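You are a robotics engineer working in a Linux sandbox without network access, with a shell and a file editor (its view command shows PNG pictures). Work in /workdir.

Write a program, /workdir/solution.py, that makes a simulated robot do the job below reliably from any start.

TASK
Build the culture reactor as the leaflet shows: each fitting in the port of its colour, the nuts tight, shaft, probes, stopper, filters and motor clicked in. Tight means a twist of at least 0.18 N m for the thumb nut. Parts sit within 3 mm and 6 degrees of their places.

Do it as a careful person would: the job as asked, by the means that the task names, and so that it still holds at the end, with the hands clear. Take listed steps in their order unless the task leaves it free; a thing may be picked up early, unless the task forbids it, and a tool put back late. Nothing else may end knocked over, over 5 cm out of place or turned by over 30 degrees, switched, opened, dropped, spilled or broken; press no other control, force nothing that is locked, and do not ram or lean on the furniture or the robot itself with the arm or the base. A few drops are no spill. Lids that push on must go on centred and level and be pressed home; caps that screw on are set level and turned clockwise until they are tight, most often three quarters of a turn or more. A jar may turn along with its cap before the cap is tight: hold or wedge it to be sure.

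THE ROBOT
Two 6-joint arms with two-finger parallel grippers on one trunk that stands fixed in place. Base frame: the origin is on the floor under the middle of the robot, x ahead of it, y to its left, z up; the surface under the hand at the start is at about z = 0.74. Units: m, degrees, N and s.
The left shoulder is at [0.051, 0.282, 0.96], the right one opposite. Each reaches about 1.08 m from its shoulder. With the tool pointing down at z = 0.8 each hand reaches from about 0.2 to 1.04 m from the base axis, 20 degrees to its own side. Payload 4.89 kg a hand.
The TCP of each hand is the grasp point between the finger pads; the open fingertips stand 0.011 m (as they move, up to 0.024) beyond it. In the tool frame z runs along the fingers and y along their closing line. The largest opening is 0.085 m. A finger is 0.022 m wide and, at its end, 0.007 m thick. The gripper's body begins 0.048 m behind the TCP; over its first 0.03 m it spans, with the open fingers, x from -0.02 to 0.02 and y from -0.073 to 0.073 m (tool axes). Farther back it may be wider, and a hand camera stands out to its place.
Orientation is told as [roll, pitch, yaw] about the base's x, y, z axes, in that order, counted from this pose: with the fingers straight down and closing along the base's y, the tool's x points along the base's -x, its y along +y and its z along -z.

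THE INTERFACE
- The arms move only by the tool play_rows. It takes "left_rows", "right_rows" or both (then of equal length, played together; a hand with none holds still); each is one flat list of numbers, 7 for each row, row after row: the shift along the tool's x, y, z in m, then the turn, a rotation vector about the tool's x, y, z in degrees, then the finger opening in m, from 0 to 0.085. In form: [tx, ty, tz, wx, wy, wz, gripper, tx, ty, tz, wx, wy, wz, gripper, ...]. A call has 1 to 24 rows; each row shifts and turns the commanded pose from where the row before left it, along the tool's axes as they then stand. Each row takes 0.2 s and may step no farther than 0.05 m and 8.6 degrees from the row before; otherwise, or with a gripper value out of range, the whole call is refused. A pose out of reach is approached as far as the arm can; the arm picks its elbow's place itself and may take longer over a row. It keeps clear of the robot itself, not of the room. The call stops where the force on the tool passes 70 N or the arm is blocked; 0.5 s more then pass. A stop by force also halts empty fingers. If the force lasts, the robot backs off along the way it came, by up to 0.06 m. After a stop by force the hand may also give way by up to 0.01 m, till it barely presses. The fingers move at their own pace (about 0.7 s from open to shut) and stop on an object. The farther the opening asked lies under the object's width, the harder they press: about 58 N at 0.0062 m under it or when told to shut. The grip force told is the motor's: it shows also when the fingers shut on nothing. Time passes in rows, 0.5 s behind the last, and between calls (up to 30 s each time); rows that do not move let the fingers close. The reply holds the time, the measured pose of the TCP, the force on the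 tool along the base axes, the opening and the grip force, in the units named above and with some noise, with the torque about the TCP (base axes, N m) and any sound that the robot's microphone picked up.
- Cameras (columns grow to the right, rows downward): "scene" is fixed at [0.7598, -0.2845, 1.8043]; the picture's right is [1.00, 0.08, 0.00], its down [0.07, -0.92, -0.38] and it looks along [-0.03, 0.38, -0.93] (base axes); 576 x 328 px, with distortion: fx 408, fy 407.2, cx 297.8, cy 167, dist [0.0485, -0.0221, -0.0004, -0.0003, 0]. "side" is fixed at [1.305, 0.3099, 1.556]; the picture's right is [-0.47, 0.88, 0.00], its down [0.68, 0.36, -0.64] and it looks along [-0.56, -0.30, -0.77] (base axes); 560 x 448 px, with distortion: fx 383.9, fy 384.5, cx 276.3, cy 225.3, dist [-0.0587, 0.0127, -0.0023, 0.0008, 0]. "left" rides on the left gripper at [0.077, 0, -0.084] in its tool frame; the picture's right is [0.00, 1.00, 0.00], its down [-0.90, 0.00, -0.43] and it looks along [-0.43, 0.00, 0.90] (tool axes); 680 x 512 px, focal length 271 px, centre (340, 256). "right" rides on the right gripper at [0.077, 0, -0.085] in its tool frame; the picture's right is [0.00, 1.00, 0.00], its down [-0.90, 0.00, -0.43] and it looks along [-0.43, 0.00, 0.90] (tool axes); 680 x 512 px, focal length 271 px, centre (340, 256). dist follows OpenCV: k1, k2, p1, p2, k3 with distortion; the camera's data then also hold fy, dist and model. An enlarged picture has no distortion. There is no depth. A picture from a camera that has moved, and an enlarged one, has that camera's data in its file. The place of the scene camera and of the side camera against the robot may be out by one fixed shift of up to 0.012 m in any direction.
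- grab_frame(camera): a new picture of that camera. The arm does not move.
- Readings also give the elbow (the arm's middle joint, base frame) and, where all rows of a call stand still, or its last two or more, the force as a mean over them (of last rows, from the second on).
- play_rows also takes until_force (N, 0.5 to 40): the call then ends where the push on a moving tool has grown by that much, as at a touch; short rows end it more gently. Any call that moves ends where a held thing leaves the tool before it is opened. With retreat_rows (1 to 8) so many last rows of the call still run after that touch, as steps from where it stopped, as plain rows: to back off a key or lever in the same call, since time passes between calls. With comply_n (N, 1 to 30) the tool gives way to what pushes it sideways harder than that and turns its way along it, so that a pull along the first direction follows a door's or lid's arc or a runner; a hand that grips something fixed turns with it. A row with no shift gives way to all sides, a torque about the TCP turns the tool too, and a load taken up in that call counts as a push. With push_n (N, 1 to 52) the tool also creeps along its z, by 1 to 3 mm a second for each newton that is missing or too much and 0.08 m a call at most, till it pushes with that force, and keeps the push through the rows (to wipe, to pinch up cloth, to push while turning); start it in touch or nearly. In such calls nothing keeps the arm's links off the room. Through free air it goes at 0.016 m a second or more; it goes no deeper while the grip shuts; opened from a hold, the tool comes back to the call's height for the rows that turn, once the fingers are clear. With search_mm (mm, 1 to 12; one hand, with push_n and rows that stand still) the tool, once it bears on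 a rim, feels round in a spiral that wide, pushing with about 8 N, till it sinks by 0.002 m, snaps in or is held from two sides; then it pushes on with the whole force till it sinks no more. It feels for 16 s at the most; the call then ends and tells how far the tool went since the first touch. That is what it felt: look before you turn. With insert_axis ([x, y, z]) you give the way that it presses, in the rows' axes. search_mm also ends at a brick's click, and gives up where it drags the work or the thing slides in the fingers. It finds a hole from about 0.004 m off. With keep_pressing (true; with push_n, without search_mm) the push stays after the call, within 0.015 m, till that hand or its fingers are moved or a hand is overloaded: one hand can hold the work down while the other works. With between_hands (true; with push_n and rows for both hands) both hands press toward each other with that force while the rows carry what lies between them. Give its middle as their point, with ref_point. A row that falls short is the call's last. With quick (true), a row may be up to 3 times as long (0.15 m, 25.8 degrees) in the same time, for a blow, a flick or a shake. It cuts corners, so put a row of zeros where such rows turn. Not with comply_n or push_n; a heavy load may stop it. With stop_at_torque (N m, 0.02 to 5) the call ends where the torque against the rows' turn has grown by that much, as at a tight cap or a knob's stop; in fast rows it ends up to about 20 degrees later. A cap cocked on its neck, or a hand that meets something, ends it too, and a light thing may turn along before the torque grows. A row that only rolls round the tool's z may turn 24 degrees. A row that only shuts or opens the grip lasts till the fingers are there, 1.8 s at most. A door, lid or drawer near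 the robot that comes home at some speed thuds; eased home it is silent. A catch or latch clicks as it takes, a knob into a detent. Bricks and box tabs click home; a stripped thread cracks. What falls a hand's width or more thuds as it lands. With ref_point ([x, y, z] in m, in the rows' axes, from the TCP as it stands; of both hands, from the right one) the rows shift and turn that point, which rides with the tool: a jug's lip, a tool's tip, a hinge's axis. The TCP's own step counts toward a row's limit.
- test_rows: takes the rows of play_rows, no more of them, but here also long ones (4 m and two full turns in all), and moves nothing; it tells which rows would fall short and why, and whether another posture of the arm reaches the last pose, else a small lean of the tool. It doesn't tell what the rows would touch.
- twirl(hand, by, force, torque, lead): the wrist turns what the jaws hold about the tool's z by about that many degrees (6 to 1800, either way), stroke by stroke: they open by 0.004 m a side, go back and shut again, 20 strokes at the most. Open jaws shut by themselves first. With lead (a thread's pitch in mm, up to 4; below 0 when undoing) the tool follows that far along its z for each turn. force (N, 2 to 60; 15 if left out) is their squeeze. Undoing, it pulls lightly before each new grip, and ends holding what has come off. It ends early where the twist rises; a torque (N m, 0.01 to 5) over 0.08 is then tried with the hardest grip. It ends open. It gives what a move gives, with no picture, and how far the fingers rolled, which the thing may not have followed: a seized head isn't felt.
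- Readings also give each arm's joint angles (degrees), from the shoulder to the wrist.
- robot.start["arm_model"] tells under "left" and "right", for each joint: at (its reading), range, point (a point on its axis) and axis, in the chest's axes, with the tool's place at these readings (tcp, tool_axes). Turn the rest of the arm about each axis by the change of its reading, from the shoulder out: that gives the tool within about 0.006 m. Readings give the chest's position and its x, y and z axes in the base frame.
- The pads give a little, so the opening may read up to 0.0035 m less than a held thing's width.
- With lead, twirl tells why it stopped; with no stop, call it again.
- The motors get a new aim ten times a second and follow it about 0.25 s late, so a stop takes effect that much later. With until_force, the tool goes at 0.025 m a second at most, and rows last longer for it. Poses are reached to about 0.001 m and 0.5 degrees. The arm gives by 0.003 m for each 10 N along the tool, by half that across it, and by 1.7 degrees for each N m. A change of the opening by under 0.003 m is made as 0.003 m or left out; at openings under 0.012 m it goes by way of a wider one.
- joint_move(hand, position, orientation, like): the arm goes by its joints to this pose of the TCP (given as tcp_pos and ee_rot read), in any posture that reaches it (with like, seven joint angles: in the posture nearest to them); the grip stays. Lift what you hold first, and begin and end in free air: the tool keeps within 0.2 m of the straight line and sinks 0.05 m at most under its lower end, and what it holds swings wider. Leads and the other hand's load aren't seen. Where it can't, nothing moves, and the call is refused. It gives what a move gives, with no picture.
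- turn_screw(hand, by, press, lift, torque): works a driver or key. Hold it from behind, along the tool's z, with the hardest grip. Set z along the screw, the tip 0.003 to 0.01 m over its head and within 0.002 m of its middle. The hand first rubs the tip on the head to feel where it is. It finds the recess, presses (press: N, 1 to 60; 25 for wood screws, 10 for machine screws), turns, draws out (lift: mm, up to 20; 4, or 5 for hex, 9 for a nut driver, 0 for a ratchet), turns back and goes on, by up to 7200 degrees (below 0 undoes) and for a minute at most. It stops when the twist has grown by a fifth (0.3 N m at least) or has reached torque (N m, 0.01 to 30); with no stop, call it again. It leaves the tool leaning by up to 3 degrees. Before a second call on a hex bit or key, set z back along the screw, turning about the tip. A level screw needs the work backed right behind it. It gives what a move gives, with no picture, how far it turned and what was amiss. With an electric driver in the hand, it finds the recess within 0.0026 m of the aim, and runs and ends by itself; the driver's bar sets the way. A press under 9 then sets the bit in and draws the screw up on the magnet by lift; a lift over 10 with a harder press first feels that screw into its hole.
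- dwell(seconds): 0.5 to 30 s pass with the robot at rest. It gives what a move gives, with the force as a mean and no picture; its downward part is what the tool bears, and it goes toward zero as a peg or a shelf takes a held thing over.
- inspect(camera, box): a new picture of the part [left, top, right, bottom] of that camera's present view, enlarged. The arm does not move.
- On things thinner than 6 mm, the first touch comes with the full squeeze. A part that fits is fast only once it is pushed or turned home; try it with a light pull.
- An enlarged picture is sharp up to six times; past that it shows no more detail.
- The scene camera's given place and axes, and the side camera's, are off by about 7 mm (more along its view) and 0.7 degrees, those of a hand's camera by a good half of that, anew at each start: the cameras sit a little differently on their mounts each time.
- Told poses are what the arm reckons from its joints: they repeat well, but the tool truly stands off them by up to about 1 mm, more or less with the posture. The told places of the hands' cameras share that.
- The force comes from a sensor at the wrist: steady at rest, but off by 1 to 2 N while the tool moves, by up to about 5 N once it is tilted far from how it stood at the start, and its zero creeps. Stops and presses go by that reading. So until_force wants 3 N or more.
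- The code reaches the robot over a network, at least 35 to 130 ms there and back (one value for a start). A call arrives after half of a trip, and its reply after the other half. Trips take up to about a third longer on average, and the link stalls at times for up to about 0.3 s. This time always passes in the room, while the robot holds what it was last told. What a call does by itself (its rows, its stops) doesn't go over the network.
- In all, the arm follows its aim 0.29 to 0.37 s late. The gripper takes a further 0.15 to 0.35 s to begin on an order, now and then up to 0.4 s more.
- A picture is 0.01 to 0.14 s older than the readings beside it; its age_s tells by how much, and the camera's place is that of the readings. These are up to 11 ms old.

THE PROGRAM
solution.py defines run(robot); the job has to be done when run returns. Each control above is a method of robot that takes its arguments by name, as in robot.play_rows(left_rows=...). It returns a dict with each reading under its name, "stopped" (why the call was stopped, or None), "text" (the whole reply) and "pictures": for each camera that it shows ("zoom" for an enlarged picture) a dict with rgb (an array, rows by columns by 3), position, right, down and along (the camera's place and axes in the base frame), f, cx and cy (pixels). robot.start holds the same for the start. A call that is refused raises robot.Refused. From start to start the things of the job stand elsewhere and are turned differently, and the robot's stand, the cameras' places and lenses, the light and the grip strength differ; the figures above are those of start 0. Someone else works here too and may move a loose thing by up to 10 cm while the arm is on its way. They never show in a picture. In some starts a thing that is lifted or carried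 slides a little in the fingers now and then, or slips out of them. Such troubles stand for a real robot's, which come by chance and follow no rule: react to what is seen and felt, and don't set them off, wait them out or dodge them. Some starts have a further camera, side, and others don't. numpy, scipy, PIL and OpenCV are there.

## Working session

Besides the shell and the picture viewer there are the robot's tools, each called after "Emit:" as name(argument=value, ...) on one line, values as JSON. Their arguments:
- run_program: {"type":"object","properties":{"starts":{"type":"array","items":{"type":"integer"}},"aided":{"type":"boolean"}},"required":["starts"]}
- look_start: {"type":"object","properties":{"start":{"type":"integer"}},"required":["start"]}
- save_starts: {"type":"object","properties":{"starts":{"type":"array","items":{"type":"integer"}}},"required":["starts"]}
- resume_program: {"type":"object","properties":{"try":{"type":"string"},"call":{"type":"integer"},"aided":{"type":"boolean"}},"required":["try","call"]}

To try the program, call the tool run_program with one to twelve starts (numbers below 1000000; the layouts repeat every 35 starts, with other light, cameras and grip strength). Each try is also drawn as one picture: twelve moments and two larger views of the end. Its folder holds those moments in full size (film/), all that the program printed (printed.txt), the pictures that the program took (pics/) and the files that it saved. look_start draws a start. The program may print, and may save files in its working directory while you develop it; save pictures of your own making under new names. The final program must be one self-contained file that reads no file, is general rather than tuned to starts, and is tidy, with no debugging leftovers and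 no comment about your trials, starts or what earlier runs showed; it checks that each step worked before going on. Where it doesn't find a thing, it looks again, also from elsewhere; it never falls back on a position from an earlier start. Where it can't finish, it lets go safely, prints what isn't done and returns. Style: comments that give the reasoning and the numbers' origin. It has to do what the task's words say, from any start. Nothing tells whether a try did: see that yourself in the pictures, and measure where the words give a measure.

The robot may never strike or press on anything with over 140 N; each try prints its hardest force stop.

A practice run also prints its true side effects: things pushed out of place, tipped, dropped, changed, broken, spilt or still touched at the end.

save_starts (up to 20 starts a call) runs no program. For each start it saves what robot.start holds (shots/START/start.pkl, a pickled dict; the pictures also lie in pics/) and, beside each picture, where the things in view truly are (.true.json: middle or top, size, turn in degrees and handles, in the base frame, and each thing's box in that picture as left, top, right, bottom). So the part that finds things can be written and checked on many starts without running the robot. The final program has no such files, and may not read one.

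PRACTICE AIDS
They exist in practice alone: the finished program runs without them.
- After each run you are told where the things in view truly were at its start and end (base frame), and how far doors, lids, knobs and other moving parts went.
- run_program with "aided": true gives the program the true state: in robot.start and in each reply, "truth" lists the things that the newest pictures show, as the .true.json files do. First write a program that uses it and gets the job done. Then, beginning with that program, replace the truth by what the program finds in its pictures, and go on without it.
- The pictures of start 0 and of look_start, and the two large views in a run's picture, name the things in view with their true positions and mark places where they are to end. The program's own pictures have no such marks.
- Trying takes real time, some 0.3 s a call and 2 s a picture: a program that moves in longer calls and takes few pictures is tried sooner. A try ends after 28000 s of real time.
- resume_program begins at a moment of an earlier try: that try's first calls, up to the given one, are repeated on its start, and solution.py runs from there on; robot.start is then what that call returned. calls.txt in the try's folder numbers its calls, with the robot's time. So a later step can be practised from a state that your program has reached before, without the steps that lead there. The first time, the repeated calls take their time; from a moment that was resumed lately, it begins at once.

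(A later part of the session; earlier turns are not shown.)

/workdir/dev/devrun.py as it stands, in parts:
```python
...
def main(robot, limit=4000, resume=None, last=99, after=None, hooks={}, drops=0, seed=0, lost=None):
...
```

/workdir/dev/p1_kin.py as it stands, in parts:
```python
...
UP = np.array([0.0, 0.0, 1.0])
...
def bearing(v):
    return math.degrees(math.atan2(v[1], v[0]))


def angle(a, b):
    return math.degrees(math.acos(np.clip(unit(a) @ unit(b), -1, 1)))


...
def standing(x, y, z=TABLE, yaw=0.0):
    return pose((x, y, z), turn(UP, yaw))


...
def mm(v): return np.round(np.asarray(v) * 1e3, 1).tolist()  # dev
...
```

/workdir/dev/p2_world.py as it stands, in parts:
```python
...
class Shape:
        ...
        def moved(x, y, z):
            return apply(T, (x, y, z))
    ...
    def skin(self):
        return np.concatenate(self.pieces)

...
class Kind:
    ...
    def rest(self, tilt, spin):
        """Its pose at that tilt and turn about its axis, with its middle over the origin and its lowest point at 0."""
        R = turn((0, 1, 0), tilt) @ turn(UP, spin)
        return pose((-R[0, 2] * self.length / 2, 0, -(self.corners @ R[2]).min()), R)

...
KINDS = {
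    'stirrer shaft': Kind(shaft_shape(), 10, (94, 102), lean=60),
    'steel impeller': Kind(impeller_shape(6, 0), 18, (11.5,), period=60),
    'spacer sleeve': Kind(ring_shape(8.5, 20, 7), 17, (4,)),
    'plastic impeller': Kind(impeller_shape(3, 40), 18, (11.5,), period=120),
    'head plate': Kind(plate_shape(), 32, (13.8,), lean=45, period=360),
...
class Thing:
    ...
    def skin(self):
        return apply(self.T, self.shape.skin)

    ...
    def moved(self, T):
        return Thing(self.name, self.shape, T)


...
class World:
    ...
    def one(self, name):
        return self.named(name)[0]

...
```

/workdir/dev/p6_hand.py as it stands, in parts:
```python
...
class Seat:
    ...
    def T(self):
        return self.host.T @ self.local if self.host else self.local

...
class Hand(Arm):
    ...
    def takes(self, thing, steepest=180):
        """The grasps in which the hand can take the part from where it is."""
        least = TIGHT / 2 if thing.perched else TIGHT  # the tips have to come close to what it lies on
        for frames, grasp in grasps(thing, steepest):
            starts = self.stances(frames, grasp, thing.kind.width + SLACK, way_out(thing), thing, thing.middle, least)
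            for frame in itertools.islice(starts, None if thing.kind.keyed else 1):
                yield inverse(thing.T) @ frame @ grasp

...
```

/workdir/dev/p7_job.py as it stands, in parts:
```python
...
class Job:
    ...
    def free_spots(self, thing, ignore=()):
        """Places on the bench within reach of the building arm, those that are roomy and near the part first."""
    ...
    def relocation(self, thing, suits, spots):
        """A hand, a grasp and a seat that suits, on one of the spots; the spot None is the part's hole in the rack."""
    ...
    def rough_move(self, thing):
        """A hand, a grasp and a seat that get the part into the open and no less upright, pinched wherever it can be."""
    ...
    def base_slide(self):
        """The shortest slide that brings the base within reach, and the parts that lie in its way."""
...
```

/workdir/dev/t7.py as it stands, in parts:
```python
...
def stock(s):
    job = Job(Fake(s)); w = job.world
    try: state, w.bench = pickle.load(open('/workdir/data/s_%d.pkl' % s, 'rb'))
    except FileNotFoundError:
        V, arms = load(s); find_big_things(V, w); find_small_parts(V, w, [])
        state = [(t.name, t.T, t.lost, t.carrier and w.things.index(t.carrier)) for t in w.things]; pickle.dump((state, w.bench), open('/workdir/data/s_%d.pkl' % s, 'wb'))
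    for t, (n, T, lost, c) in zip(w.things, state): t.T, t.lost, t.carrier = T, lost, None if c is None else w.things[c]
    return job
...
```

Emit:
run_program(starts=[66,36,39,48,58,35,37,38])

```text
start 66: the program ran to its end; ended at 1558 s after 926 calls; force stops 0; side effects: none; picture: runs/027_start66/film.png
truly, at the start (base frame, m): reactor base middle [0.89, 0.051, 0.806], turned -154.0 degrees; steel impeller middle [0.798, 0.235, 0.75], turned 40.0 degrees; spacer sleeve middle [0.719, 0.114, 0.75], turned 65.0 degrees; plastic impeller middle [0.917, 0.323, 0.75], turned -21.0 degrees; drive coupling middle [0.628, 0.195, 0.749], turned -25.0 degrees; head plate middle [1.113, 0.234, 0.752], turned -139.0 degrees; air pipe middle [0.806, -0.157, 0.804], turned -132.0 degrees; vent condenser middle [0.802, -0.09, 0.787], turned -132.0 degrees; stirrer shaft middle [0.775, -0.191, 0.804], turned -132.0 degrees; thumb nut middle [0.962, 0.364, 0.749], turned 26.0 degrees; thumb nut middle [0.8, 0.307, 0.749], turned -151.0 degrees; thumb nut middle [1.07, 0.094, 0.749], turned 89.0 degrees; acidity probe middle [0.771, -0.124, 0.799], turned -132.0 degrees; oxygen probe middle [0.837, -0.123, 0.799], turned -132.0 degrees; temperature probe middle [0.74, -0.158, 0.794], turned -132.0 degrees; blanking stopper middle [0.628, -0.143, 0.749], turned 89.0 degrees
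truly, at the end (base frame, m): reactor base middle [0.819, 0.16, 0.806], turned -144.0 degrees; steel impeller middle [0.82, 0.16, 0.795], turned 26.0 degrees; spacer sleeve middle [0.819, 0.16, 0.814], turned 62.0 degrees; plastic impeller middle [0.822, 0.159, 0.834], turned -34.0 degrees; drive coupling middle [0.819, 0.16, 0.883], turned -28.0 degrees; head plate middle [0.827, 0.149, 0.862], turned -144.0 degrees; air pipe middle [0.849, 0.181, 0.848], turned -120.0 degrees; vent condenser middle [0.816, 0.196, 0.866], turned -144.0 degrees; stirrer shaft middle [0.819, 0.16, 0.828], turned -100.0 degrees; thumb nut middle [0.745, 0.159, 0.865], turned -20.0 degrees; thumb nut middle [0.863, 0.101, 0.865], turned 154.0 degrees; thumb nut middle [0.843, 0.23, 0.865], turned 54.0 degrees; acidity probe middle [0.79, 0.139, 0.848], turned 143.0 degrees; oxygen probe middle [0.823, 0.124, 0.848], turned -170.0 degrees; temperature probe middle [0.853, 0.145, 0.853], turned -73.0 degrees; blanking stopper middle [0.787, 0.175, 0.866], turned -153.0 degrees
air pipe, attempt 1: the air pipe slipped out of the fingers
filter, attempt 1: the filter is not where it was
The reactor is built.

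start 36: the program ran to its end; ended at 1458 s after 891 calls; force stops 0; side effects: none; picture: runs/027_start36/film.png
truly, at the start (base frame, m): reactor base middle [0.922, 0.058, 0.806], turned -131.0 degrees; steel impeller middle [0.805, 0.38, 0.75], turned 133.0 degrees; spacer sleeve middle [0.728, 0.228, 0.75], turned -129.0 degrees; plastic impeller middle [0.608, 0.029, 0.75], turned -80.0 degrees; drive coupling middle [0.629, 0.215, 0.749], turned -161.0 degrees; head plate middle [1.063, 0.184, 0.752], turned 130.0 degrees; air pipe middle [0.797, -0.076, 0.804], turned -138.0 degrees; vent condenser middle [0.8, -0.01, 0.787], turned -138.0 degrees; stirrer shaft middle [0.763, -0.106, 0.804], turned -138.0 degrees; thumb nut middle [0.886, 0.293, 0.749], turned 102.0 degrees; thumb nut middle [0.848, 0.26, 0.749], turned -50.0 degrees; thumb nut middle [0.629, 0.12, 0.749], turned -70.0 degrees; acidity probe middle [0.765, -0.04, 0.799], turned -138.0 degrees; oxygen probe middle [0.832, -0.046, 0.799], turned -138.0 degrees; temperature probe middle [0.731, -0.071, 0.794], turned -138.0 degrees; blanking stopper middle [0.537, -0.181, 0.749], turned -97.0 degrees
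truly, at the end (base frame, m): reactor base middle [0.814, 0.146, 0.806], turned -130.0 degrees; steel impeller middle [0.814, 0.147, 0.795], turned 120.0 degrees; spacer sleeve middle [0.814, 0.146, 0.814], turned -128.0 degrees; plastic impeller middle [0.815, 0.143, 0.834], turned -70.0 degrees; drive coupling middle [0.814, 0.146, 0.883], turned -158.0 degrees; head plate middle [0.824, 0.137, 0.862], turned -130.0 degrees; air pipe middle [0.838, 0.173, 0.848], turned -145.0 degrees; vent condenser middle [0.802, 0.18, 0.866], turned -78.0 degrees; stirrer shaft middle [0.814, 0.146, 0.828], turned -116.0 degrees; thumb nut middle [0.82, 0.22, 0.865], turned 70.0 degrees; thumb nut middle [0.742, 0.127, 0.865], turned -103.0 degrees; thumb nut middle [0.871, 0.099, 0.865], turned -114.0 degrees; acidity probe middle [0.791, 0.118, 0.848], turned 161.0 degrees; oxygen probe middle [0.826, 0.112, 0.848], turned -89.0 degrees; temperature probe middle [0.849, 0.139, 0.853], turned 0.0 degrees; blanking stopper middle [0.778, 0.152, 0.866], turned -147.0 degrees
thumb nut, attempt 1: the thumb nut is not where it was
motor, attempt 1: the motor slipped out of the fingers
The reactor is built.

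start 39: the program ran to its end; ended at 4615 s after 1915 calls; force stops 0; side effects: none; picture: runs/027_start39/film.png
truly, at the start (base frame, m): reactor base middle [0.888, 0.058, 0.806], turned 133.0 degrees; steel impeller middle [0.615, 0.091, 0.75], turned 9.0 degrees; spacer sleeve middle [0.94, 0.241, 0.75], turned 25.0 degrees; plastic impeller middle [0.967, -0.075, 0.75], turned 180.0 degrees; drive coupling middle [0.972, -0.195, 0.749], turned -47.0 degrees; head plate middle [1.107, 0.273, 0.752], turned 28.0 degrees; air pipe middle [0.768, -0.163, 0.804], turned -136.0 degrees; vent condenser middle [0.768, -0.096, 0.787], turned -136.0 degrees; stirrer shaft middle [0.735, -0.195, 0.804], turned -136.0 degrees; thumb nut middle [0.69, 0.086, 0.749], turned 126.0 degrees; thumb nut middle [0.782, 0.197, 0.749], turned -55.0 degrees; thumb nut middle [0.7, 0.206, 0.749], turned 140.0 degrees; acidity probe middle [0.735, -0.128, 0.799], turned -136.0 degrees; oxygen probe middle [0.801, -0.131, 0.799], turned -136.0 degrees; temperature probe middle [0.701, -0.16, 0.794], turned -136.0 degrees; blanking stopper middle [0.515, 0.051, 0.749], turned -146.0 degrees
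truly, at the end (base frame, m): reactor base middle [0.828, 0.108, 0.806], turned 129.0 degrees; steel impeller middle [0.828, 0.109, 0.795], turned 6.0 degrees; spacer sleeve middle [0.828, 0.109, 0.814], turned 11.0 degrees; plastic impeller middle [0.825, 0.107, 0.834], turned -151.0 degrees; drive coupling middle [0.972, -0.195, 0.749], turned -47.0 degrees; head plate middle [0.818, 0.1, 0.862], turned 129.0 degrees; air pipe middle [0.768, -0.163, 0.804], turned -136.0 degrees; vent condenser middle [0.768, -0.096, 0.787], turned -136.0 degrees; stirrer shaft middle [0.828, 0.108, 0.828], turned -115.0 degrees; thumb nut middle [0.616, 0.084, 0.749], turned 136.0 degrees; thumb nut middle [0.842, 0.341, 0.749], turned -45.0 degrees; thumb nut middle [0.77, 0.061, 0.865], turned 89.0 degrees; acidity probe middle [0.735, -0.128, 0.799], turned -136.0 degrees; oxygen probe middle [0.801, -0.131, 0.799], turned -136.0 degrees; temperature probe middle [0.701, -0.16, 0.794], turned -136.0 degrees; blanking stopper middle [0.515, 0.051, 0.749], turned -146.0 degrees
head plate, attempt 1: the fingers met something on their way to the head plate
thumb nut, attempt 1: there is no way to bring the thumb nut to its place
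thumb nut, attempt 2: there is no way to bring the thumb nut to its place
thumb nut, attempt 3: there is no way to bring the thumb nut to its place
thumb nut, attempt 4: there is no way to bring the thumb nut to its place
thumb nut, attempt 5: the thumb nut is not where it was
thumb nut, attempt 6: there is no way to bring the thumb nut to its place
thumb nut, attempt 7: there is no way to bring the thumb nut to its place
thumb nut, attempt 8: there is no way to bring the thumb nut to its place
Stopped: the thumb nut could not be fitted. Not fitted: thumb nut, thumb nut, drive coupling, blanking stopper, temperature probe, oxygen probe, acidity probe, vent condenser, air pipe, filter, filter, motor

start 48: the program ran to its end; ended at 1495 s after 826 calls; force stops 0; side effects: none; picture: runs/027_start48/film.png
truly, at the start (base frame, m): reactor base middle [0.792, 0.122, 0.806], turned 134.0 degrees; steel impeller middle [0.786, 0.326, 0.75], turned -59.0 degrees; spacer sleeve middle [0.75, 0.402, 0.75], turned 158.0 degrees; plastic impeller middle [0.652, 0.198, 0.75], turned -109.0 degrees; drive coupling middle [0.579, 0.137, 0.749], turned 61.0 degrees; head plate middle [1.081, 0.326, 0.752], turned 50.0 degrees; air pipe middle [0.74, -0.095, 0.804], turned -133.0 degrees; vent condenser middle [0.736, -0.028, 0.787], turned -133.0 degrees; stirrer shaft middle [0.708, -0.129, 0.804], turned -133.0 degrees; thumb nut middle [0.945, 0.365, 0.749], turned 132.0 degrees; thumb nut middle [0.859, 0.33, 0.749], turned 131.0 degrees; thumb nut middle [1.004, 0.416, 0.749], turned -74.0 degrees; acidity probe middle [0.704, -0.062, 0.799], turned -133.0 degrees; oxygen probe middle [0.771, -0.061, 0.799], turned -133.0 degrees; temperature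 probe middle [0.673, -0.096, 0.794], turned -133.0 degrees; blanking stopper middle [0.96, 0.105, 0.749], turned 29.0 degrees
truly, at the end (base frame, m): reactor base middle [0.792, 0.122, 0.806], turned 134.0 degrees; steel impeller middle [0.792, 0.122, 0.795], turned -89.0 degrees; spacer sleeve middle [0.792, 0.122, 0.814], turned 127.0 degrees; plastic impeller middle [0.791, 0.119, 0.834], turned -116.0 degrees; drive coupling middle [0.792, 0.122, 0.883], turned 64.0 degrees; head plate middle [0.783, 0.113, 0.862], turned 133.0 degrees; air pipe middle [0.817, 0.096, 0.848], turned -86.0 degrees; vent condenser middle [0.827, 0.131, 0.866], turned -66.0 degrees; stirrer shaft middle [0.792, 0.122, 0.828], turned -117.0 degrees; thumb nut middle [0.865, 0.108, 0.865], turned 101.0 degrees; thumb nut middle [0.739, 0.071, 0.865], turned 64.0 degrees; thumb nut middle [0.78, 0.195, 0.865], turned -118.0 degrees; acidity probe middle [0.767, 0.148, 0.848], turned 164.0 degrees; oxygen probe middle [0.757, 0.114, 0.848], turned -56.0 degrees; temperature probe middle [0.782, 0.088, 0.853], turned -135.0 degrees; blanking stopper middle [0.802, 0.157, 0.866], turned 100.0 degrees
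stirrer shaft, attempt 1: the blanking stopper is not where it was
The reactor is built.

start 58: the program ran to its end; ended at 1353 s after 798 calls; force stops 0; side effects: none; picture: runs/027_start58/film.png
truly, at the start (base frame, m): reactor base middle [0.826, 0.112, 0.806], turned -131.0 degrees; steel impeller middle [0.912, -0.027, 0.75], turned -175.0 degrees; spacer sleeve middle [0.53, -0.044, 0.75], turned -54.0 degrees; plastic impeller middle [0.805, 0.436, 0.75], turned 12.0 degrees; drive coupling middle [0.538, -0.195, 0.749], turned -120.0 degrees; head plate middle [1.034, 0.273, 0.752], turned -127.0 degrees; air pipe middle [0.707, -0.083, 0.804], turned -135.0 degrees; vent condenser middle [0.706, -0.017, 0.787], turned -135.0 degrees; stirrer shaft middle [0.675, -0.116, 0.804], turned -135.0 degrees; thumb nut middle [0.947, 0.355, 0.749], turned 77.0 degrees; thumb nut middle [0.848, 0.286, 0.749], turned 133.0 degrees; thumb nut middle [0.756, 0.232, 0.749], turned -100.0 degrees; acidity probe middle [0.673, -0.049, 0.799], turned -135.0 degrees; oxygen probe middle [0.74, -0.05, 0.799], turned -135.0 degrees; temperature probe middle [0.641, -0.082, 0.794], turned -135.0 degrees; blanking stopper middle [0.696, 0.203, 0.749], turned -39.0 degrees
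truly, at the end (base frame, m): reactor base middle [0.799, 0.103, 0.806], turned -129.0 degrees; steel impeller middle [0.799, 0.102, 0.795], turned -137.0 degrees; spacer sleeve middle [0.799, 0.103, 0.814], turned -41.0 degrees; plastic impeller middle [0.802, 0.102, 0.834], turned -10.0 degrees; drive coupling middle [0.799, 0.103, 0.883], turned -88.0 degrees; head plate middle [0.809, 0.095, 0.862], turned -130.0 degrees; air pipe middle [0.822, 0.131, 0.848], turned -77.0 degrees; vent condenser middle [0.787, 0.137, 0.866], turned -79.0 degrees; stirrer shaft middle [0.799, 0.103, 0.828], turned -118.0 degrees; thumb nut middle [0.728, 0.082, 0.865], turned 10.0 degrees; thumb nut middle [0.804, 0.176, 0.865], turned 85.0 degrees; thumb nut middle [0.857, 0.056, 0.865], turned -139.0 degrees; acidity probe middle [0.776, 0.075, 0.848], turned 161.0 degrees; oxygen probe middle [0.812, 0.069, 0.848], turned 120.0 degrees; temperature probe middle [0.835, 0.097, 0.853], turned -139.0 degrees; blanking stopper middle [0.764, 0.109, 0.866], turned -161.0 degrees
head plate, attempt 1: the head plate is not where it was
The reactor is built.

start 35: the program ran to its end; ended at 1282 s after 777 calls; force stops 0; side effects: none; picture: runs/027_start35/film.png
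truly, at the start (base frame, m): reactor base middle [0.712, 0.087, 0.806], turned -1.0 degrees; steel impeller middle [0.74, -0.07, 0.75], turned -89.0 degrees; spacer sleeve middle [0.83, 0.215, 0.75], turned 26.0 degrees; plastic impeller middle [0.528, 0.193, 0.75], turned 4.0 degrees; drive coupling middle [0.512, -0.107, 0.749], turned 177.0 degrees; head plate middle [1.033, 0.065, 0.752], turned -116.0 degrees; air pipe middle [0.467, -0.042, 0.804], turned -173.0 degrees; vent condenser middle [0.507, 0.011, 0.787], turned -173.0 degrees; stirrer shaft middle [0.422, -0.048, 0.804], turned -173.0 degrees; thumb nut middle [0.648, 0.232, 0.749], turned -79.0 degrees; thumb nut middle [0.911, 0.295, 0.749], turned -115.0 degrees; thumb nut middle [0.744, 0.214, 0.749], turned 106.0 degrees; acidity probe middle [0.461, 0.005, 0.799], turned -173.0 degrees; oxygen probe middle [0.513, -0.036, 0.799], turned -173.0 degrees; temperature probe middle [0.415, -0.001, 0.794], turned -173.0 degrees; blanking stopper middle [0.28, -0.067, 0.749], turned -132.0 degrees
truly, at the end (base frame, m): reactor base middle [0.712, 0.086, 0.806], turned -1.0 degrees; steel impeller middle [0.712, 0.086, 0.795], turned -76.0 degrees; spacer sleeve middle [0.713, 0.086, 0.814], turned 9.0 degrees; plastic impeller middle [0.716, 0.086, 0.834], turned -1.0 degrees; drive coupling middle [0.713, 0.087, 0.883], turned -164.0 degrees; head plate middle [0.713, 0.099, 0.862], turned -2.0 degrees; air pipe middle [0.677, 0.087, 0.848], turned -131.0 degrees; vent condenser middle [0.695, 0.055, 0.866], turned 119.0 degrees; stirrer shaft middle [0.712, 0.086, 0.828], turned -153.0 degrees; thumb nut middle [0.714, 0.16, 0.865], turned -122.0 degrees; thumb nut middle [0.772, 0.043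, 0.865], turned -177.0 degrees; thumb nut middle [0.651, 0.045, 0.865], turned 57.0 degrees; acidity probe middle [0.749, 0.085, 0.848], turned 109.0 degrees; oxygen probe middle [0.732, 0.117, 0.848], turned -180.0 degrees; temperature probe middle [0.696, 0.118, 0.853], turned -131.0 degrees; blanking stopper middle [0.73, 0.054, 0.866], turned -82.0 degrees
head plate, attempt 1: the head plate is not where it was
The reactor is built.

start 37: the program ran to its end; ended at 211 s after 115 calls; force stops 0; side effects: none; picture: runs/027_start37/film.png
truly, at the start (base frame, m): reactor base middle [0.838, 0.103, 0.806], turned -135.0 degrees; steel impeller middle [0.81, 0.3, 0.75], turned -43.0 degrees; spacer sleeve middle [0.745, 0.021, 0.75], turned 109.0 degrees; plastic impeller middle [0.699, 0.198, 0.75], turned -14.0 degrees; drive coupling middle [0.547, -0.006, 0.749], turned 175.0 degrees; head plate middle [0.982, 0.464, 0.752], turned 0.0 degrees; air pipe middle [0.715, -0.109, 0.804], turned -147.0 degrees; vent condenser middle [0.727, -0.043, 0.787], turned -147.0 degrees; stirrer shaft middle [0.676, -0.134, 0.804], turned -147.0 degrees; thumb nut middle [0.987, 0.126, 0.749], turned -114.0 degrees; thumb nut middle [0.747, 0.285, 0.749], turned -166.0 degrees; thumb nut middle [0.862, 0.331, 0.749], turned 154.0 degrees; acidity probe middle [0.688, -0.068, 0.799], turned -147.0 degrees; oxygen probe middle [0.753, -0.083, 0.799], turned -147.0 degrees; temperature probe middle [0.65, -0.094, 0.794], turned -147.0 degrees; blanking stopper middle [0.779, 0.216, 0.749], turned 124.0 degrees
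truly, at the end (base frame, m): reactor base middle [0.838, 0.103, 0.806], turned -135.0 degrees; steel impeller middle [0.81, 0.3, 0.75], turned -43.0 degrees; spacer sleeve middle [0.745, 0.021, 0.75], turned 109.0 degrees; plastic impeller middle [0.699, 0.198, 0.75], turned -14.0 degrees; drive coupling middle [0.547, -0.006, 0.749], turned 175.0 degrees; head plate middle [0.982, 0.464, 0.752], turned 0.0 degrees; air pipe middle [0.715, -0.109, 0.804], turned -147.0 degrees; vent condenser middle [0.727, -0.043, 0.787], turned -147.0 degrees; stirrer shaft middle [0.676, -0.134, 0.804], turned -147.0 degrees; thumb nut middle [0.987, 0.126, 0.749], turned -114.0 degrees; thumb nut middle [0.747, 0.285, 0.749], turned -166.0 degrees; thumb nut middle [0.862, 0.331, 0.749], turned 154.0 degrees; acidity probe middle [0.688, -0.068, 0.799], turned -147.0 degrees; oxygen probe middle [0.753, -0.083, 0.799], turned -147.0 degrees; temperature probe middle [0.65, -0.094, 0.794], turned -147.0 degrees; blanking stopper middle [0.722, 0.161, 0.749], turned 137.0 degrees
stirrer shaft, attempt 1: the blanking stopper is not where it was
stirrer shaft, attempt 2: the way for the base cannot be cleared
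stirrer shaft, attempt 3: the way for the base cannot be cleared
stirrer shaft, attempt 4: the way for the base cannot be cleared
stirrer shaft, attempt 5: the way for the base cannot be cleared
stirrer shaft, attempt 6: the way for the base cannot be cleared
stirrer shaft, attempt 7: the way for the base cannot be cleared
stirrer shaft, attempt 8: the way for the base cannot be cleared
Stopped: the stirrer shaft could not be fitted. Not fitted: stirrer shaft, steel impeller, spacer sleeve, plastic impeller, head plate, thumb nut, thumb nut, thumb nut, drive coupling, blanking stopper, temperature probe, oxygen probe, acidity probe, vent condenser, air pipe, filter, filter, motor

start 38: the program ran to its end; ended at 1208 s after 736 calls; force stops 0; side effects: none; picture: runs/027_start38/film.png
truly, at the start (base frame, m): reactor base middle [0.834, 0.179, 0.806], turned -18.0 degrees; steel impeller middle [0.799, 0.419, 0.75], turned -82.0 degrees; spacer sleeve middle [0.516, 0.079, 0.75], turned 70.0 degrees; plastic impeller middle [0.62, 0.263, 0.75], turned 62.0 degrees; drive coupling middle [0.492, 0.2, 0.749], turned -48.0 degrees; head plate middle [1.046, 0.376, 0.752], turned -41.0 degrees; air pipe middle [0.725, -0.066, 0.804], turned -148.0 degrees; vent condenser middle [0.739, -0.001, 0.787], turned -148.0 degrees; stirrer shaft middle [0.686, -0.09, 0.804], turned -148.0 degrees; thumb nut middle [0.924, 0.467, 0.749], turned -161.0 degrees; thumb nut middle [0.821, 0.546, 0.749], turned -105.0 degrees; thumb nut middle [0.886, 0.349, 0.749], turned -160.0 degrees; acidity probe middle [0.7, -0.025, 0.799], turned -148.0 degrees; oxygen probe middle [0.764, -0.041, 0.799], turned -148.0 degrees; temperature probe middle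 [0.661, -0.05, 0.794], turned -148.0 degrees; blanking stopper middle [0.869, -0.106, 0.749], turned 47.0 degrees
truly, at the end (base frame, m): reactor base middle [0.834, 0.179, 0.806], turned -18.0 degrees; steel impeller middle [0.834, 0.179, 0.795], turned -107.0 degrees; spacer sleeve middle [0.834, 0.179, 0.814], turned 75.0 degrees; plastic impeller middle [0.836, 0.181, 0.834], turned 62.0 degrees; drive coupling middle [0.834, 0.179, 0.883], turned -46.0 degrees; head plate middle [0.839, 0.192, 0.862], turned -19.0 degrees; air pipe middle [0.801, 0.191, 0.848], turned -85.0 degrees; vent condenser middle [0.808, 0.156, 0.866], turned -77.0 degrees; stirrer shaft middle [0.834, 0.179, 0.828], turned -127.0 degrees; thumb nut middle [0.878, 0.12, 0.865], turned 136.0 degrees; thumb nut middle [0.857, 0.249, 0.865], turned -160.0 degrees; thumb nut middle [0.763, 0.158, 0.865], turned 151.0 degrees; acidity probe middle [0.869, 0.168, 0.848], turned -88.0 degrees; oxygen probe middle [0.862, 0.203, 0.848], turned 161.0 degrees; temperature probe middle [0.827, 0.214, 0.853], turned -129.0 degrees; blanking stopper middle [0.842, 0.144, 0.866], turned -104.0 degrees
filter, attempt 1: there is no clear way for the hand
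filter, attempt 2: there is no clear way for the hand
The reactor is built.
```

```bash
cd /workdir/runs; ls 027_start39 | head; sed -n 60,100p 027_start39/calls.txt | cut -c1-200
```

```text
calls.txt
film
film.png
pics
printed.txt
solution.py
60 112.2 s play_rows
61 113.5 s play_rows
62 114.6 s play_rows
63 116.0 s play_rows
64 117.5 s play_rows
65 120.2 s play_rows
66 124.4 s play_rows
67 125.3 s play_rows
68 125.4 s inspect
69 129.0 s play_rows
70 130.5 s play_rows
71 132.5 s play_rows
72 134.2 s play_rows
73 138.5 s play_rows
74 141.1 s play_rows
75 142.6 s play_rows
76 146.5 s play_rows
77 147.4 s play_rows
78 147.5 s inspect
79 150.4 s play_rows
80 151.3 s play_rows
81 151.4 s inspect
82 154.2 s play_rows
83 155.2 s play_rows
84 155.3 s inspect
85 160.9 s play_rows
86 164.5 s play_rows
87 165.4 s play_rows
88 165.5 s inspect
89 167.9 s play_rows
90 168.9 s play_rows
91 169.0 s inspect
92 172.7 s play_rows
93 173.7 s play_rows
94 173.8 s inspect
95 176.8 s play_rows
96 177.8 s play_rows
97 177.9 s inspect
98 180.0 s play_rows
99 181.4 s play_rows
100 182.9 s play_rows
```

View /workdir/runs/027_start39/film.png

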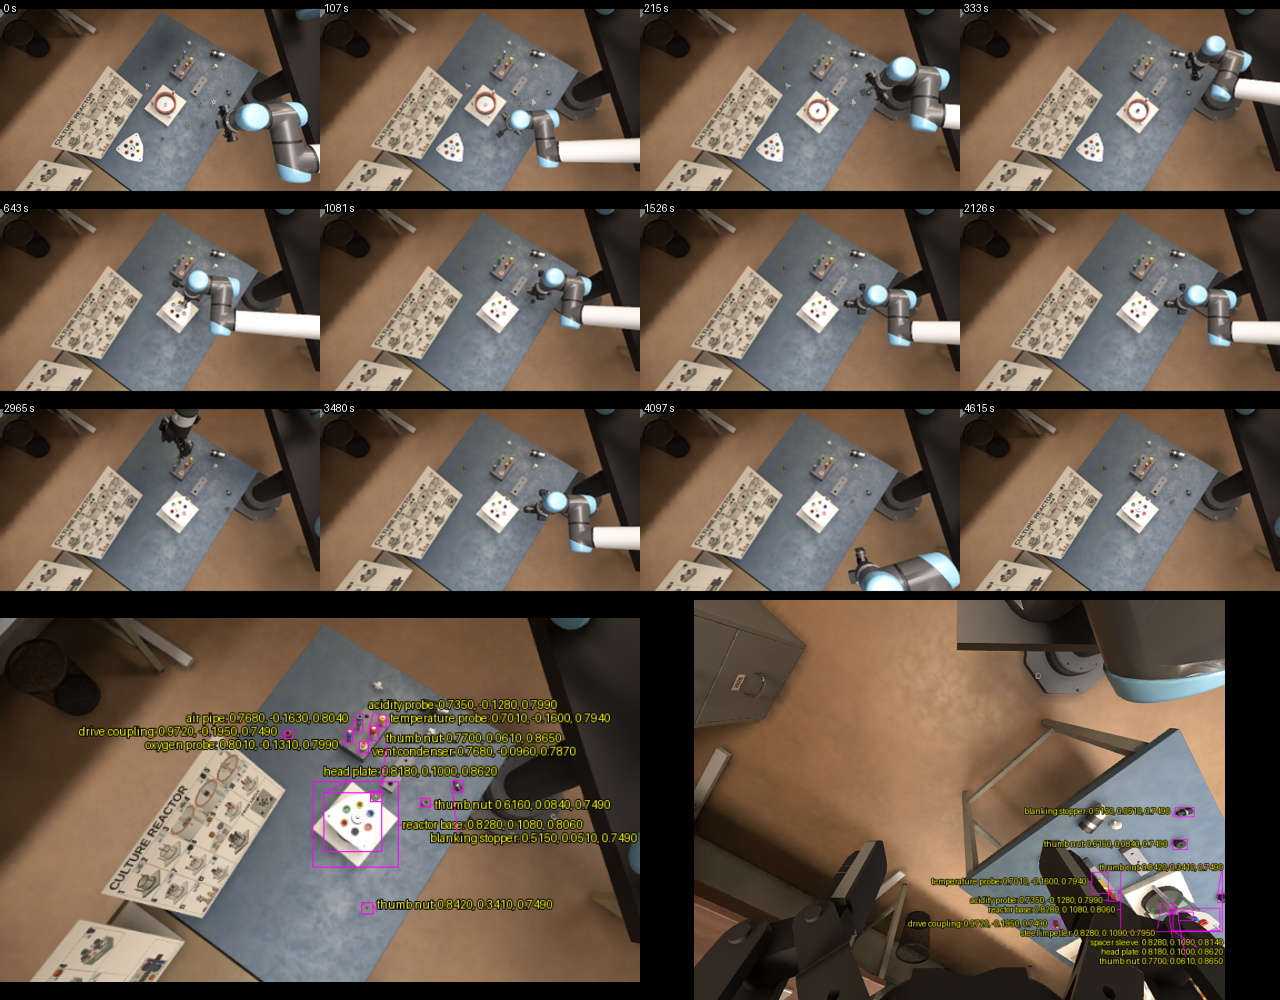

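```bash
cd /workdir/log; grep -h " drag " 0[12]*/log.txt | cut -c1-120; echo; grep -E "TROUBLE the .* is not where it was" 02[0-6]*/log.txt | sed -E 's/.*(0[0-9]+_start[0-9]+).*TROUBLE the (.*) is not.*/\2/' | sort | uniq -c; grep -E "TROUBLE the (base|rack) is" 0*/log.txt | cut -c1-120
```

```text
67/121s drag [-50.0, 90.0, 0.0] [-51.6, 89.1, -5.3] 6.7 [ 2.8 -6.  -4.5] None
67/132s drag [-50.0, 90.0, 0.0] [-50.8, 89.5, -4.5] 6.4 [ 2.3 -6.7 -3.7]
69/130s drag [-50.0, 30.0, 0.0] [-49.2, 29.8, -2.7] 6.5 [ 6.7 -4.2 -0.7]
67/124s drag [-30.0, 30.0, 0.0] [-27.9, 26.6, -1.3] 5.2 [ 7.2 -8.3 -0.3]
66/123s drag [-70.0, 10.0, 0.0] [-65.3, 9.4, 0.6] 7.7 [12.3 -1.4  0.2]
49/96s drag [-20.0, 0.0, 0.0] [-17.3, 1.4, -1.1] 5.9 [11.1  1.9  0.1]
150/251s drag [-50.0, 50.0, 0.0] [-50.0, 47.6, -4.5] 5.2 [ 3.6 -7.4 -1.9]
85/155s drag [-70.0, 20.0, 0.0] [-65.7, 19.5, -1.3] 7.2 [11.3 -4.2  0.2]
216/370s drag [-110.0, 90.0, 0.0] [-108.0, 89.5, -3.5] 5.3 [ 6.1 -6.  -2.8]
143/243s drag [-60.0, 50.0, 0.0] [-58.3, 47.3, -1.7] 7.7 [ 7.9 -7.9  0.1]
54/109s drag [-30.0, -10.0, -0.0] [-26.3, -8.0, -1.0] 5.3 [10.3  5.3 -0.5]
73/147s drag [-70.0, 110.0, 0.0] [-70.7, 106.7, -1.8] 6.8 [ 4.4 -9.7 -0.4]
73/135s drag [-80.0, 70.0, 0.0] [-77.7, 66.6, -2.5] 4.8 [ 6.  -7.4 -1.4]

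      2 blanking stopper
      2 drive coupling
      6 filter
      1 head plate
      1 motor
      2 plastic impeller
      2 spacer sleeve
      2 stirrer shaft
      5 thumb nut
```

```bash
cd /workdir; cp solution.py tmp/sol_027.py; cat > solution.py <<'EOF'
import sys; sys.path.insert(0, '/workdir/dev')
import devrun
def run(robot): devrun.main(robot, 900, last=1)
EOF
```

```text
(no output)
```

Emit:
run_program(starts=[37,39], aided=true)

```text
start 37: the program ran to its end; ended at 215 s after 122 calls; force stops 0; side effects: none; picture: runs/028_start37/film.png
truly, at the start (base frame, m): reactor base middle [0.838, 0.103, 0.806], turned -135.0 degrees; steel impeller middle [0.81, 0.3, 0.75], turned -43.0 degrees; spacer sleeve middle [0.745, 0.021, 0.75], turned 109.0 degrees; plastic impeller middle [0.699, 0.198, 0.75], turned -14.0 degrees; drive coupling middle [0.547, -0.006, 0.749], turned 175.0 degrees; head plate middle [0.982, 0.464, 0.752], turned 0.0 degrees; air pipe middle [0.715, -0.109, 0.804], turned -147.0 degrees; vent condenser middle [0.727, -0.043, 0.787], turned -147.0 degrees; stirrer shaft middle [0.676, -0.134, 0.804], turned -147.0 degrees; thumb nut middle [0.987, 0.126, 0.749], turned -114.0 degrees; thumb nut middle [0.747, 0.285, 0.749], turned -166.0 degrees; thumb nut middle [0.862, 0.331, 0.749], turned 154.0 degrees; acidity probe middle [0.688, -0.068, 0.799], turned -147.0 degrees; oxygen probe middle [0.753, -0.083, 0.799], turned -147.0 degrees; temperature probe middle [0.65, -0.094, 0.794], turned -147.0 degrees; blanking stopper middle [0.779, 0.216, 0.749], turned 124.0 degrees
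truly, at the end (base frame, m): reactor base middle [0.811, 0.131, 0.806], turned -135.0 degrees; steel impeller middle [0.81, 0.3, 0.75], turned -43.0 degrees; spacer sleeve middle [0.745, 0.021, 0.75], turned 109.0 degrees; plastic impeller middle [0.699, 0.198, 0.75], turned -14.0 degrees; drive coupling middle [0.547, -0.006, 0.749], turned 175.0 degrees; head plate middle [0.982, 0.464, 0.752], turned 0.0 degrees; air pipe middle [0.715, -0.109, 0.804], turned -147.0 degrees; vent condenser middle [0.727, -0.043, 0.787], turned -147.0 degrees; stirrer shaft middle [0.811, 0.131, 0.828], turned -123.0 degrees; thumb nut middle [0.987, 0.126, 0.749], turned -114.0 degrees; thumb nut middle [0.747, 0.285, 0.749], turned -166.0 degrees; thumb nut middle [0.862, 0.331, 0.749], turned 154.0 degrees; acidity probe middle [0.688, -0.068, 0.799], turned -147.0 degrees; oxygen probe middle [0.753, -0.083, 0.799], turned -147.0 degrees; temperature probe middle [0.65, -0.094, 0.794], turned -147.0 degrees; blanking stopper middle [0.924, 0.258, 0.749], turned 122.0 degrees

start 39: the program ran to its end; ended at 213 s after 121 calls; force stops 0; side effects: none; picture: runs/028_start39/film.png
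truly, at the start (base frame, m): reactor base middle [0.888, 0.058, 0.806], turned 133.0 degrees; steel impeller middle [0.615, 0.091, 0.75], turned 9.0 degrees; spacer sleeve middle [0.94, 0.241, 0.75], turned 25.0 degrees; plastic impeller middle [0.967, -0.075, 0.75], turned 180.0 degrees; drive coupling middle [0.972, -0.195, 0.749], turned -47.0 degrees; head plate middle [1.107, 0.273, 0.752], turned 28.0 degrees; air pipe middle [0.768, -0.163, 0.804], turned -136.0 degrees; vent condenser middle [0.768, -0.096, 0.787], turned -136.0 degrees; stirrer shaft middle [0.735, -0.195, 0.804], turned -136.0 degrees; thumb nut middle [0.69, 0.086, 0.749], turned 126.0 degrees; thumb nut middle [0.782, 0.197, 0.749], turned -55.0 degrees; thumb nut middle [0.7, 0.206, 0.749], turned 140.0 degrees; acidity probe middle [0.735, -0.128, 0.799], turned -136.0 degrees; oxygen probe middle [0.801, -0.131, 0.799], turned -136.0 degrees; temperature probe middle [0.701, -0.16, 0.794], turned -136.0 degrees; blanking stopper middle [0.515, 0.051, 0.749], turned -146.0 degrees
truly, at the end (base frame, m): reactor base middle [0.808, 0.124, 0.806], turned 130.0 degrees; steel impeller middle [0.615, 0.091, 0.75], turned 9.0 degrees; spacer sleeve middle [0.94, 0.241, 0.75], turned 25.0 degrees; plastic impeller middle [0.967, -0.075, 0.75], turned 180.0 degrees; drive coupling middle [0.972, -0.195, 0.749], turned -47.0 degrees; head plate middle [1.107, 0.273, 0.752], turned 28.0 degrees; air pipe middle [0.768, -0.163, 0.804], turned -136.0 degrees; vent condenser middle [0.768, -0.096, 0.787], turned -136.0 degrees; stirrer shaft middle [0.808, 0.124, 0.828], turned -118.0 degrees; thumb nut middle [0.69, 0.086, 0.749], turned 126.0 degrees; thumb nut middle [0.841, 0.34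, 0.749], turned -45.0 degrees; thumb nut middle [0.7, 0.206, 0.749], turned 140.0 degrees; acidity probe middle [0.735, -0.128, 0.799], turned -136.0 degrees; oxygen probe middle [0.801, -0.131, 0.799], turned -136.0 degrees; temperature probe middle [0.701, -0.16, 0.794], turned -136.0 degrees; blanking stopper middle [0.515, 0.051, 0.749], turned -146.0 degrees
```

```bash
cd /workdir; cat > solution.py <<'EOF'
def run(robot): print(robot.start.get('stopped'), robot.start['left_tcp_pos'], robot.start['left_wrist_force'], robot.start['left_opening'], robot.start['text'][:400])
EOF
grep -E "drag|stop" log/028_start39/log.txt | cut -c1-200
```

```text
46/61s   found blanking stopper [514.0, 50.5, 748.8] tilt 90 gain 0.164
72/138s drag [-80.0, 70.0, 0.0] [-79.2, 66.7, -3.0] 5.3 [ 7.2 -7.7  0.9]
110/199s     stop [806.4, 123.1, 888.7] aim [-1.3, -0.1, -4.0] [-1.   0.1  1.5] [-0.06 -0.13 -0.02] stopped in row 2 (left hand): the force on the tool changed by as much as was asked; the c
115/206s     stop [808.2, 123.3, 912.4] aim [-1.0, 0.0, -5.3] [-0.5 -0.2  1.4] [ 0.03 -0.09  0.01] stopped in row 2 (left hand): the force on the tool changed by as much as was asked; the c
```

Emit:
resume_program(try="027_start39", call=73)

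```text
start 39: the program ran to its end; ended at 139 s after 0 calls; force stops 0; side effects: bio base is still touched; picture: runs/029_start39/film.png
truly, at the start (base frame, m): reactor base middle [0.888, 0.058, 0.806], turned 133.0 degrees; steel impeller middle [0.615, 0.091, 0.75], turned 9.0 degrees; spacer sleeve middle [0.94, 0.241, 0.75], turned 25.0 degrees; plastic impeller middle [0.967, -0.075, 0.75], turned 180.0 degrees; drive coupling middle [0.972, -0.195, 0.749], turned -47.0 degrees; head plate middle [1.107, 0.273, 0.752], turned 28.0 degrees; air pipe middle [0.768, -0.163, 0.804], turned -136.0 degrees; vent condenser middle [0.768, -0.096, 0.787], turned -136.0 degrees; stirrer shaft middle [0.735, -0.195, 0.804], turned -136.0 degrees; thumb nut middle [0.69, 0.086, 0.749], turned 126.0 degrees; thumb nut middle [0.782, 0.197, 0.749], turned -55.0 degrees; thumb nut middle [0.7, 0.206, 0.749], turned 140.0 degrees; acidity probe middle [0.735, -0.128, 0.799], turned -136.0 degrees; oxygen probe middle [0.801, -0.131, 0.799], turned -136.0 degrees; temperature probe middle [0.701, -0.16, 0.794], turned -136.0 degrees; blanking stopper middle [0.515, 0.051, 0.749], turned -146.0 degrees
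truly, at the end (base frame, m): reactor base middle [0.828, 0.108, 0.806], turned 129.0 degrees; steel impeller middle [0.615, 0.091, 0.75], turned 9.0 degrees; spacer sleeve middle [0.94, 0.241, 0.75], turned 25.0 degrees; plastic impeller middle [0.967, -0.075, 0.75], turned 180.0 degrees; drive coupling middle [0.972, -0.195, 0.749], turned -47.0 degrees; head plate middle [1.107, 0.273, 0.752], turned 28.0 degrees; air pipe middle [0.768, -0.163, 0.804], turned -136.0 degrees; vent condenser middle [0.768, -0.096, 0.787], turned -136.0 degrees; stirrer shaft middle [0.735, -0.195, 0.804], turned -136.0 degrees; thumb nut middle [0.69, 0.086, 0.749], turned 126.0 degrees; thumb nut middle [0.842, 0.341, 0.749], turned -45.0 degrees; thumb nut middle [0.7, 0.206, 0.749], turned 140.0 degrees; acidity probe middle [0.735, -0.128, 0.799], turned -136.0 degrees; oxygen probe middle [0.801, -0.131, 0.799], turned -136.0 degrees; temperature probe middle [0.701, -0.16, 0.794], turned -136.0 degrees; blanking stopper middle [0.515, 0.051, 0.749], turned -146.0 degrees
stopped in row 18 (left hand): the force on the tool changed by as much as was asked; the commanded pose now lies on the row's line, as far along as the tool got [0.7872, 0.1402, 0.848] [-11.3, 6.9, 1.1] 0.0047 t: 138.5
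left_tcp_pos: [0.7872, 0.1402, 0.848]
left_ee_rot: [0.5, 0.2, -127.6]
left_wrist_force: [-11.3, 6.9, 1.1]
left_wrist_torque: [-0.14, -0.25, -0.01]
left_opening: 0.0047
left_gripper_force: 54.0
left_joint angles: [11.2, 46.7, 0.0, 67.9, 115.0, 89.9, -116.5]
left_elbow: [0.362, 0.3528, 1.252]
right_tcp_pos: [0.3199, -0.5497, 1.1501]
right_ee_rot: [0.1, -0.1, -0.2]
right_wrist_force: [-0.1,
```

```bash
cd /workdir/dev; cat > t34.py <<'EOF'
from t7 import *
job = stock(2); w = job.world; h = job.builder = job.hands[0]
t = w.one('blanking stopper'); k = t.kind; print(k.rests, bearing(t.T[:3, 2]))
for yaw in (137, -43, 47, -133):
    t.T = standing(.722, .161, yaw=yaw) @ k.rest(90, 0)
    shift, blockers = job.base_slide(); print(yaw, mm(shift), [b.name for b in blockers], [[round(angle(-g[:3,2], UP)) for g in h.takes(t)] for h in job.hands])
    way = np.concatenate([job.base.skin + k * shift for k in (0.5, 1)]); tree = KDTree(way[:, :2])
    for b in blockers: print('  ', b.name, job.relocation(b, lambda T: tree.query(b.moved(T).skin[:, :2])[0].min() > 0.04, job.free_spots(b)) is not None, job.rough_move(b) is not None); b.kind = KINDS[b.name]
EOF
./py t34.py 2>&1 | cut -c1-300
```

```text
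[90.0, 180.0, 0.0] 33.37786928096283
137 [-30.0, 20.0, 0.0] ['blanking stopper'] [[38, 38, 45, 45, 45, 45, 45, 45, 52, 52, 52, 52, 60, 60, 60, 60, 75, 75, 75, 75, 75, 75, 75, 75, 90, 90, 90, 90], [38, 38, 45, 45, 45, 45, 45, 45, 52, 52, 52, 52, 60, 60, 60, 60, 75, 75, 75, 75, 75, 75, 75, 75, 90, 90, 90, 90]]
   blanking stopper True True
-43 [-30.0, 20.0, 0.0] ['blanking stopper'] [[90, 90, 90, 90, 90, 105, 105, 105, 105, 105, 105, 105, 105, 105, 105, 105, 105, 120, 120, 120, 120, 120, 120, 120, 120, 120, 120, 120, 120], [90, 90, 90, 90, 90, 105, 105, 105, 105, 105, 105, 105, 105, 105, 105, 105, 105, 120, 120, 120, 120, 120, 120, 12
   blanking stopper True True
47 [-30.0, 20.0, 0.0] ['blanking stopper'] [[], []]
   blanking stopper False False
-133 [-30.0, 20.0, 0.0] ['blanking stopper'] [[52, 52, 60, 60, 75, 75, 75, 75], [52, 52, 60, 60, 75, 75, 75, 75]]
   blanking stopper True True
```

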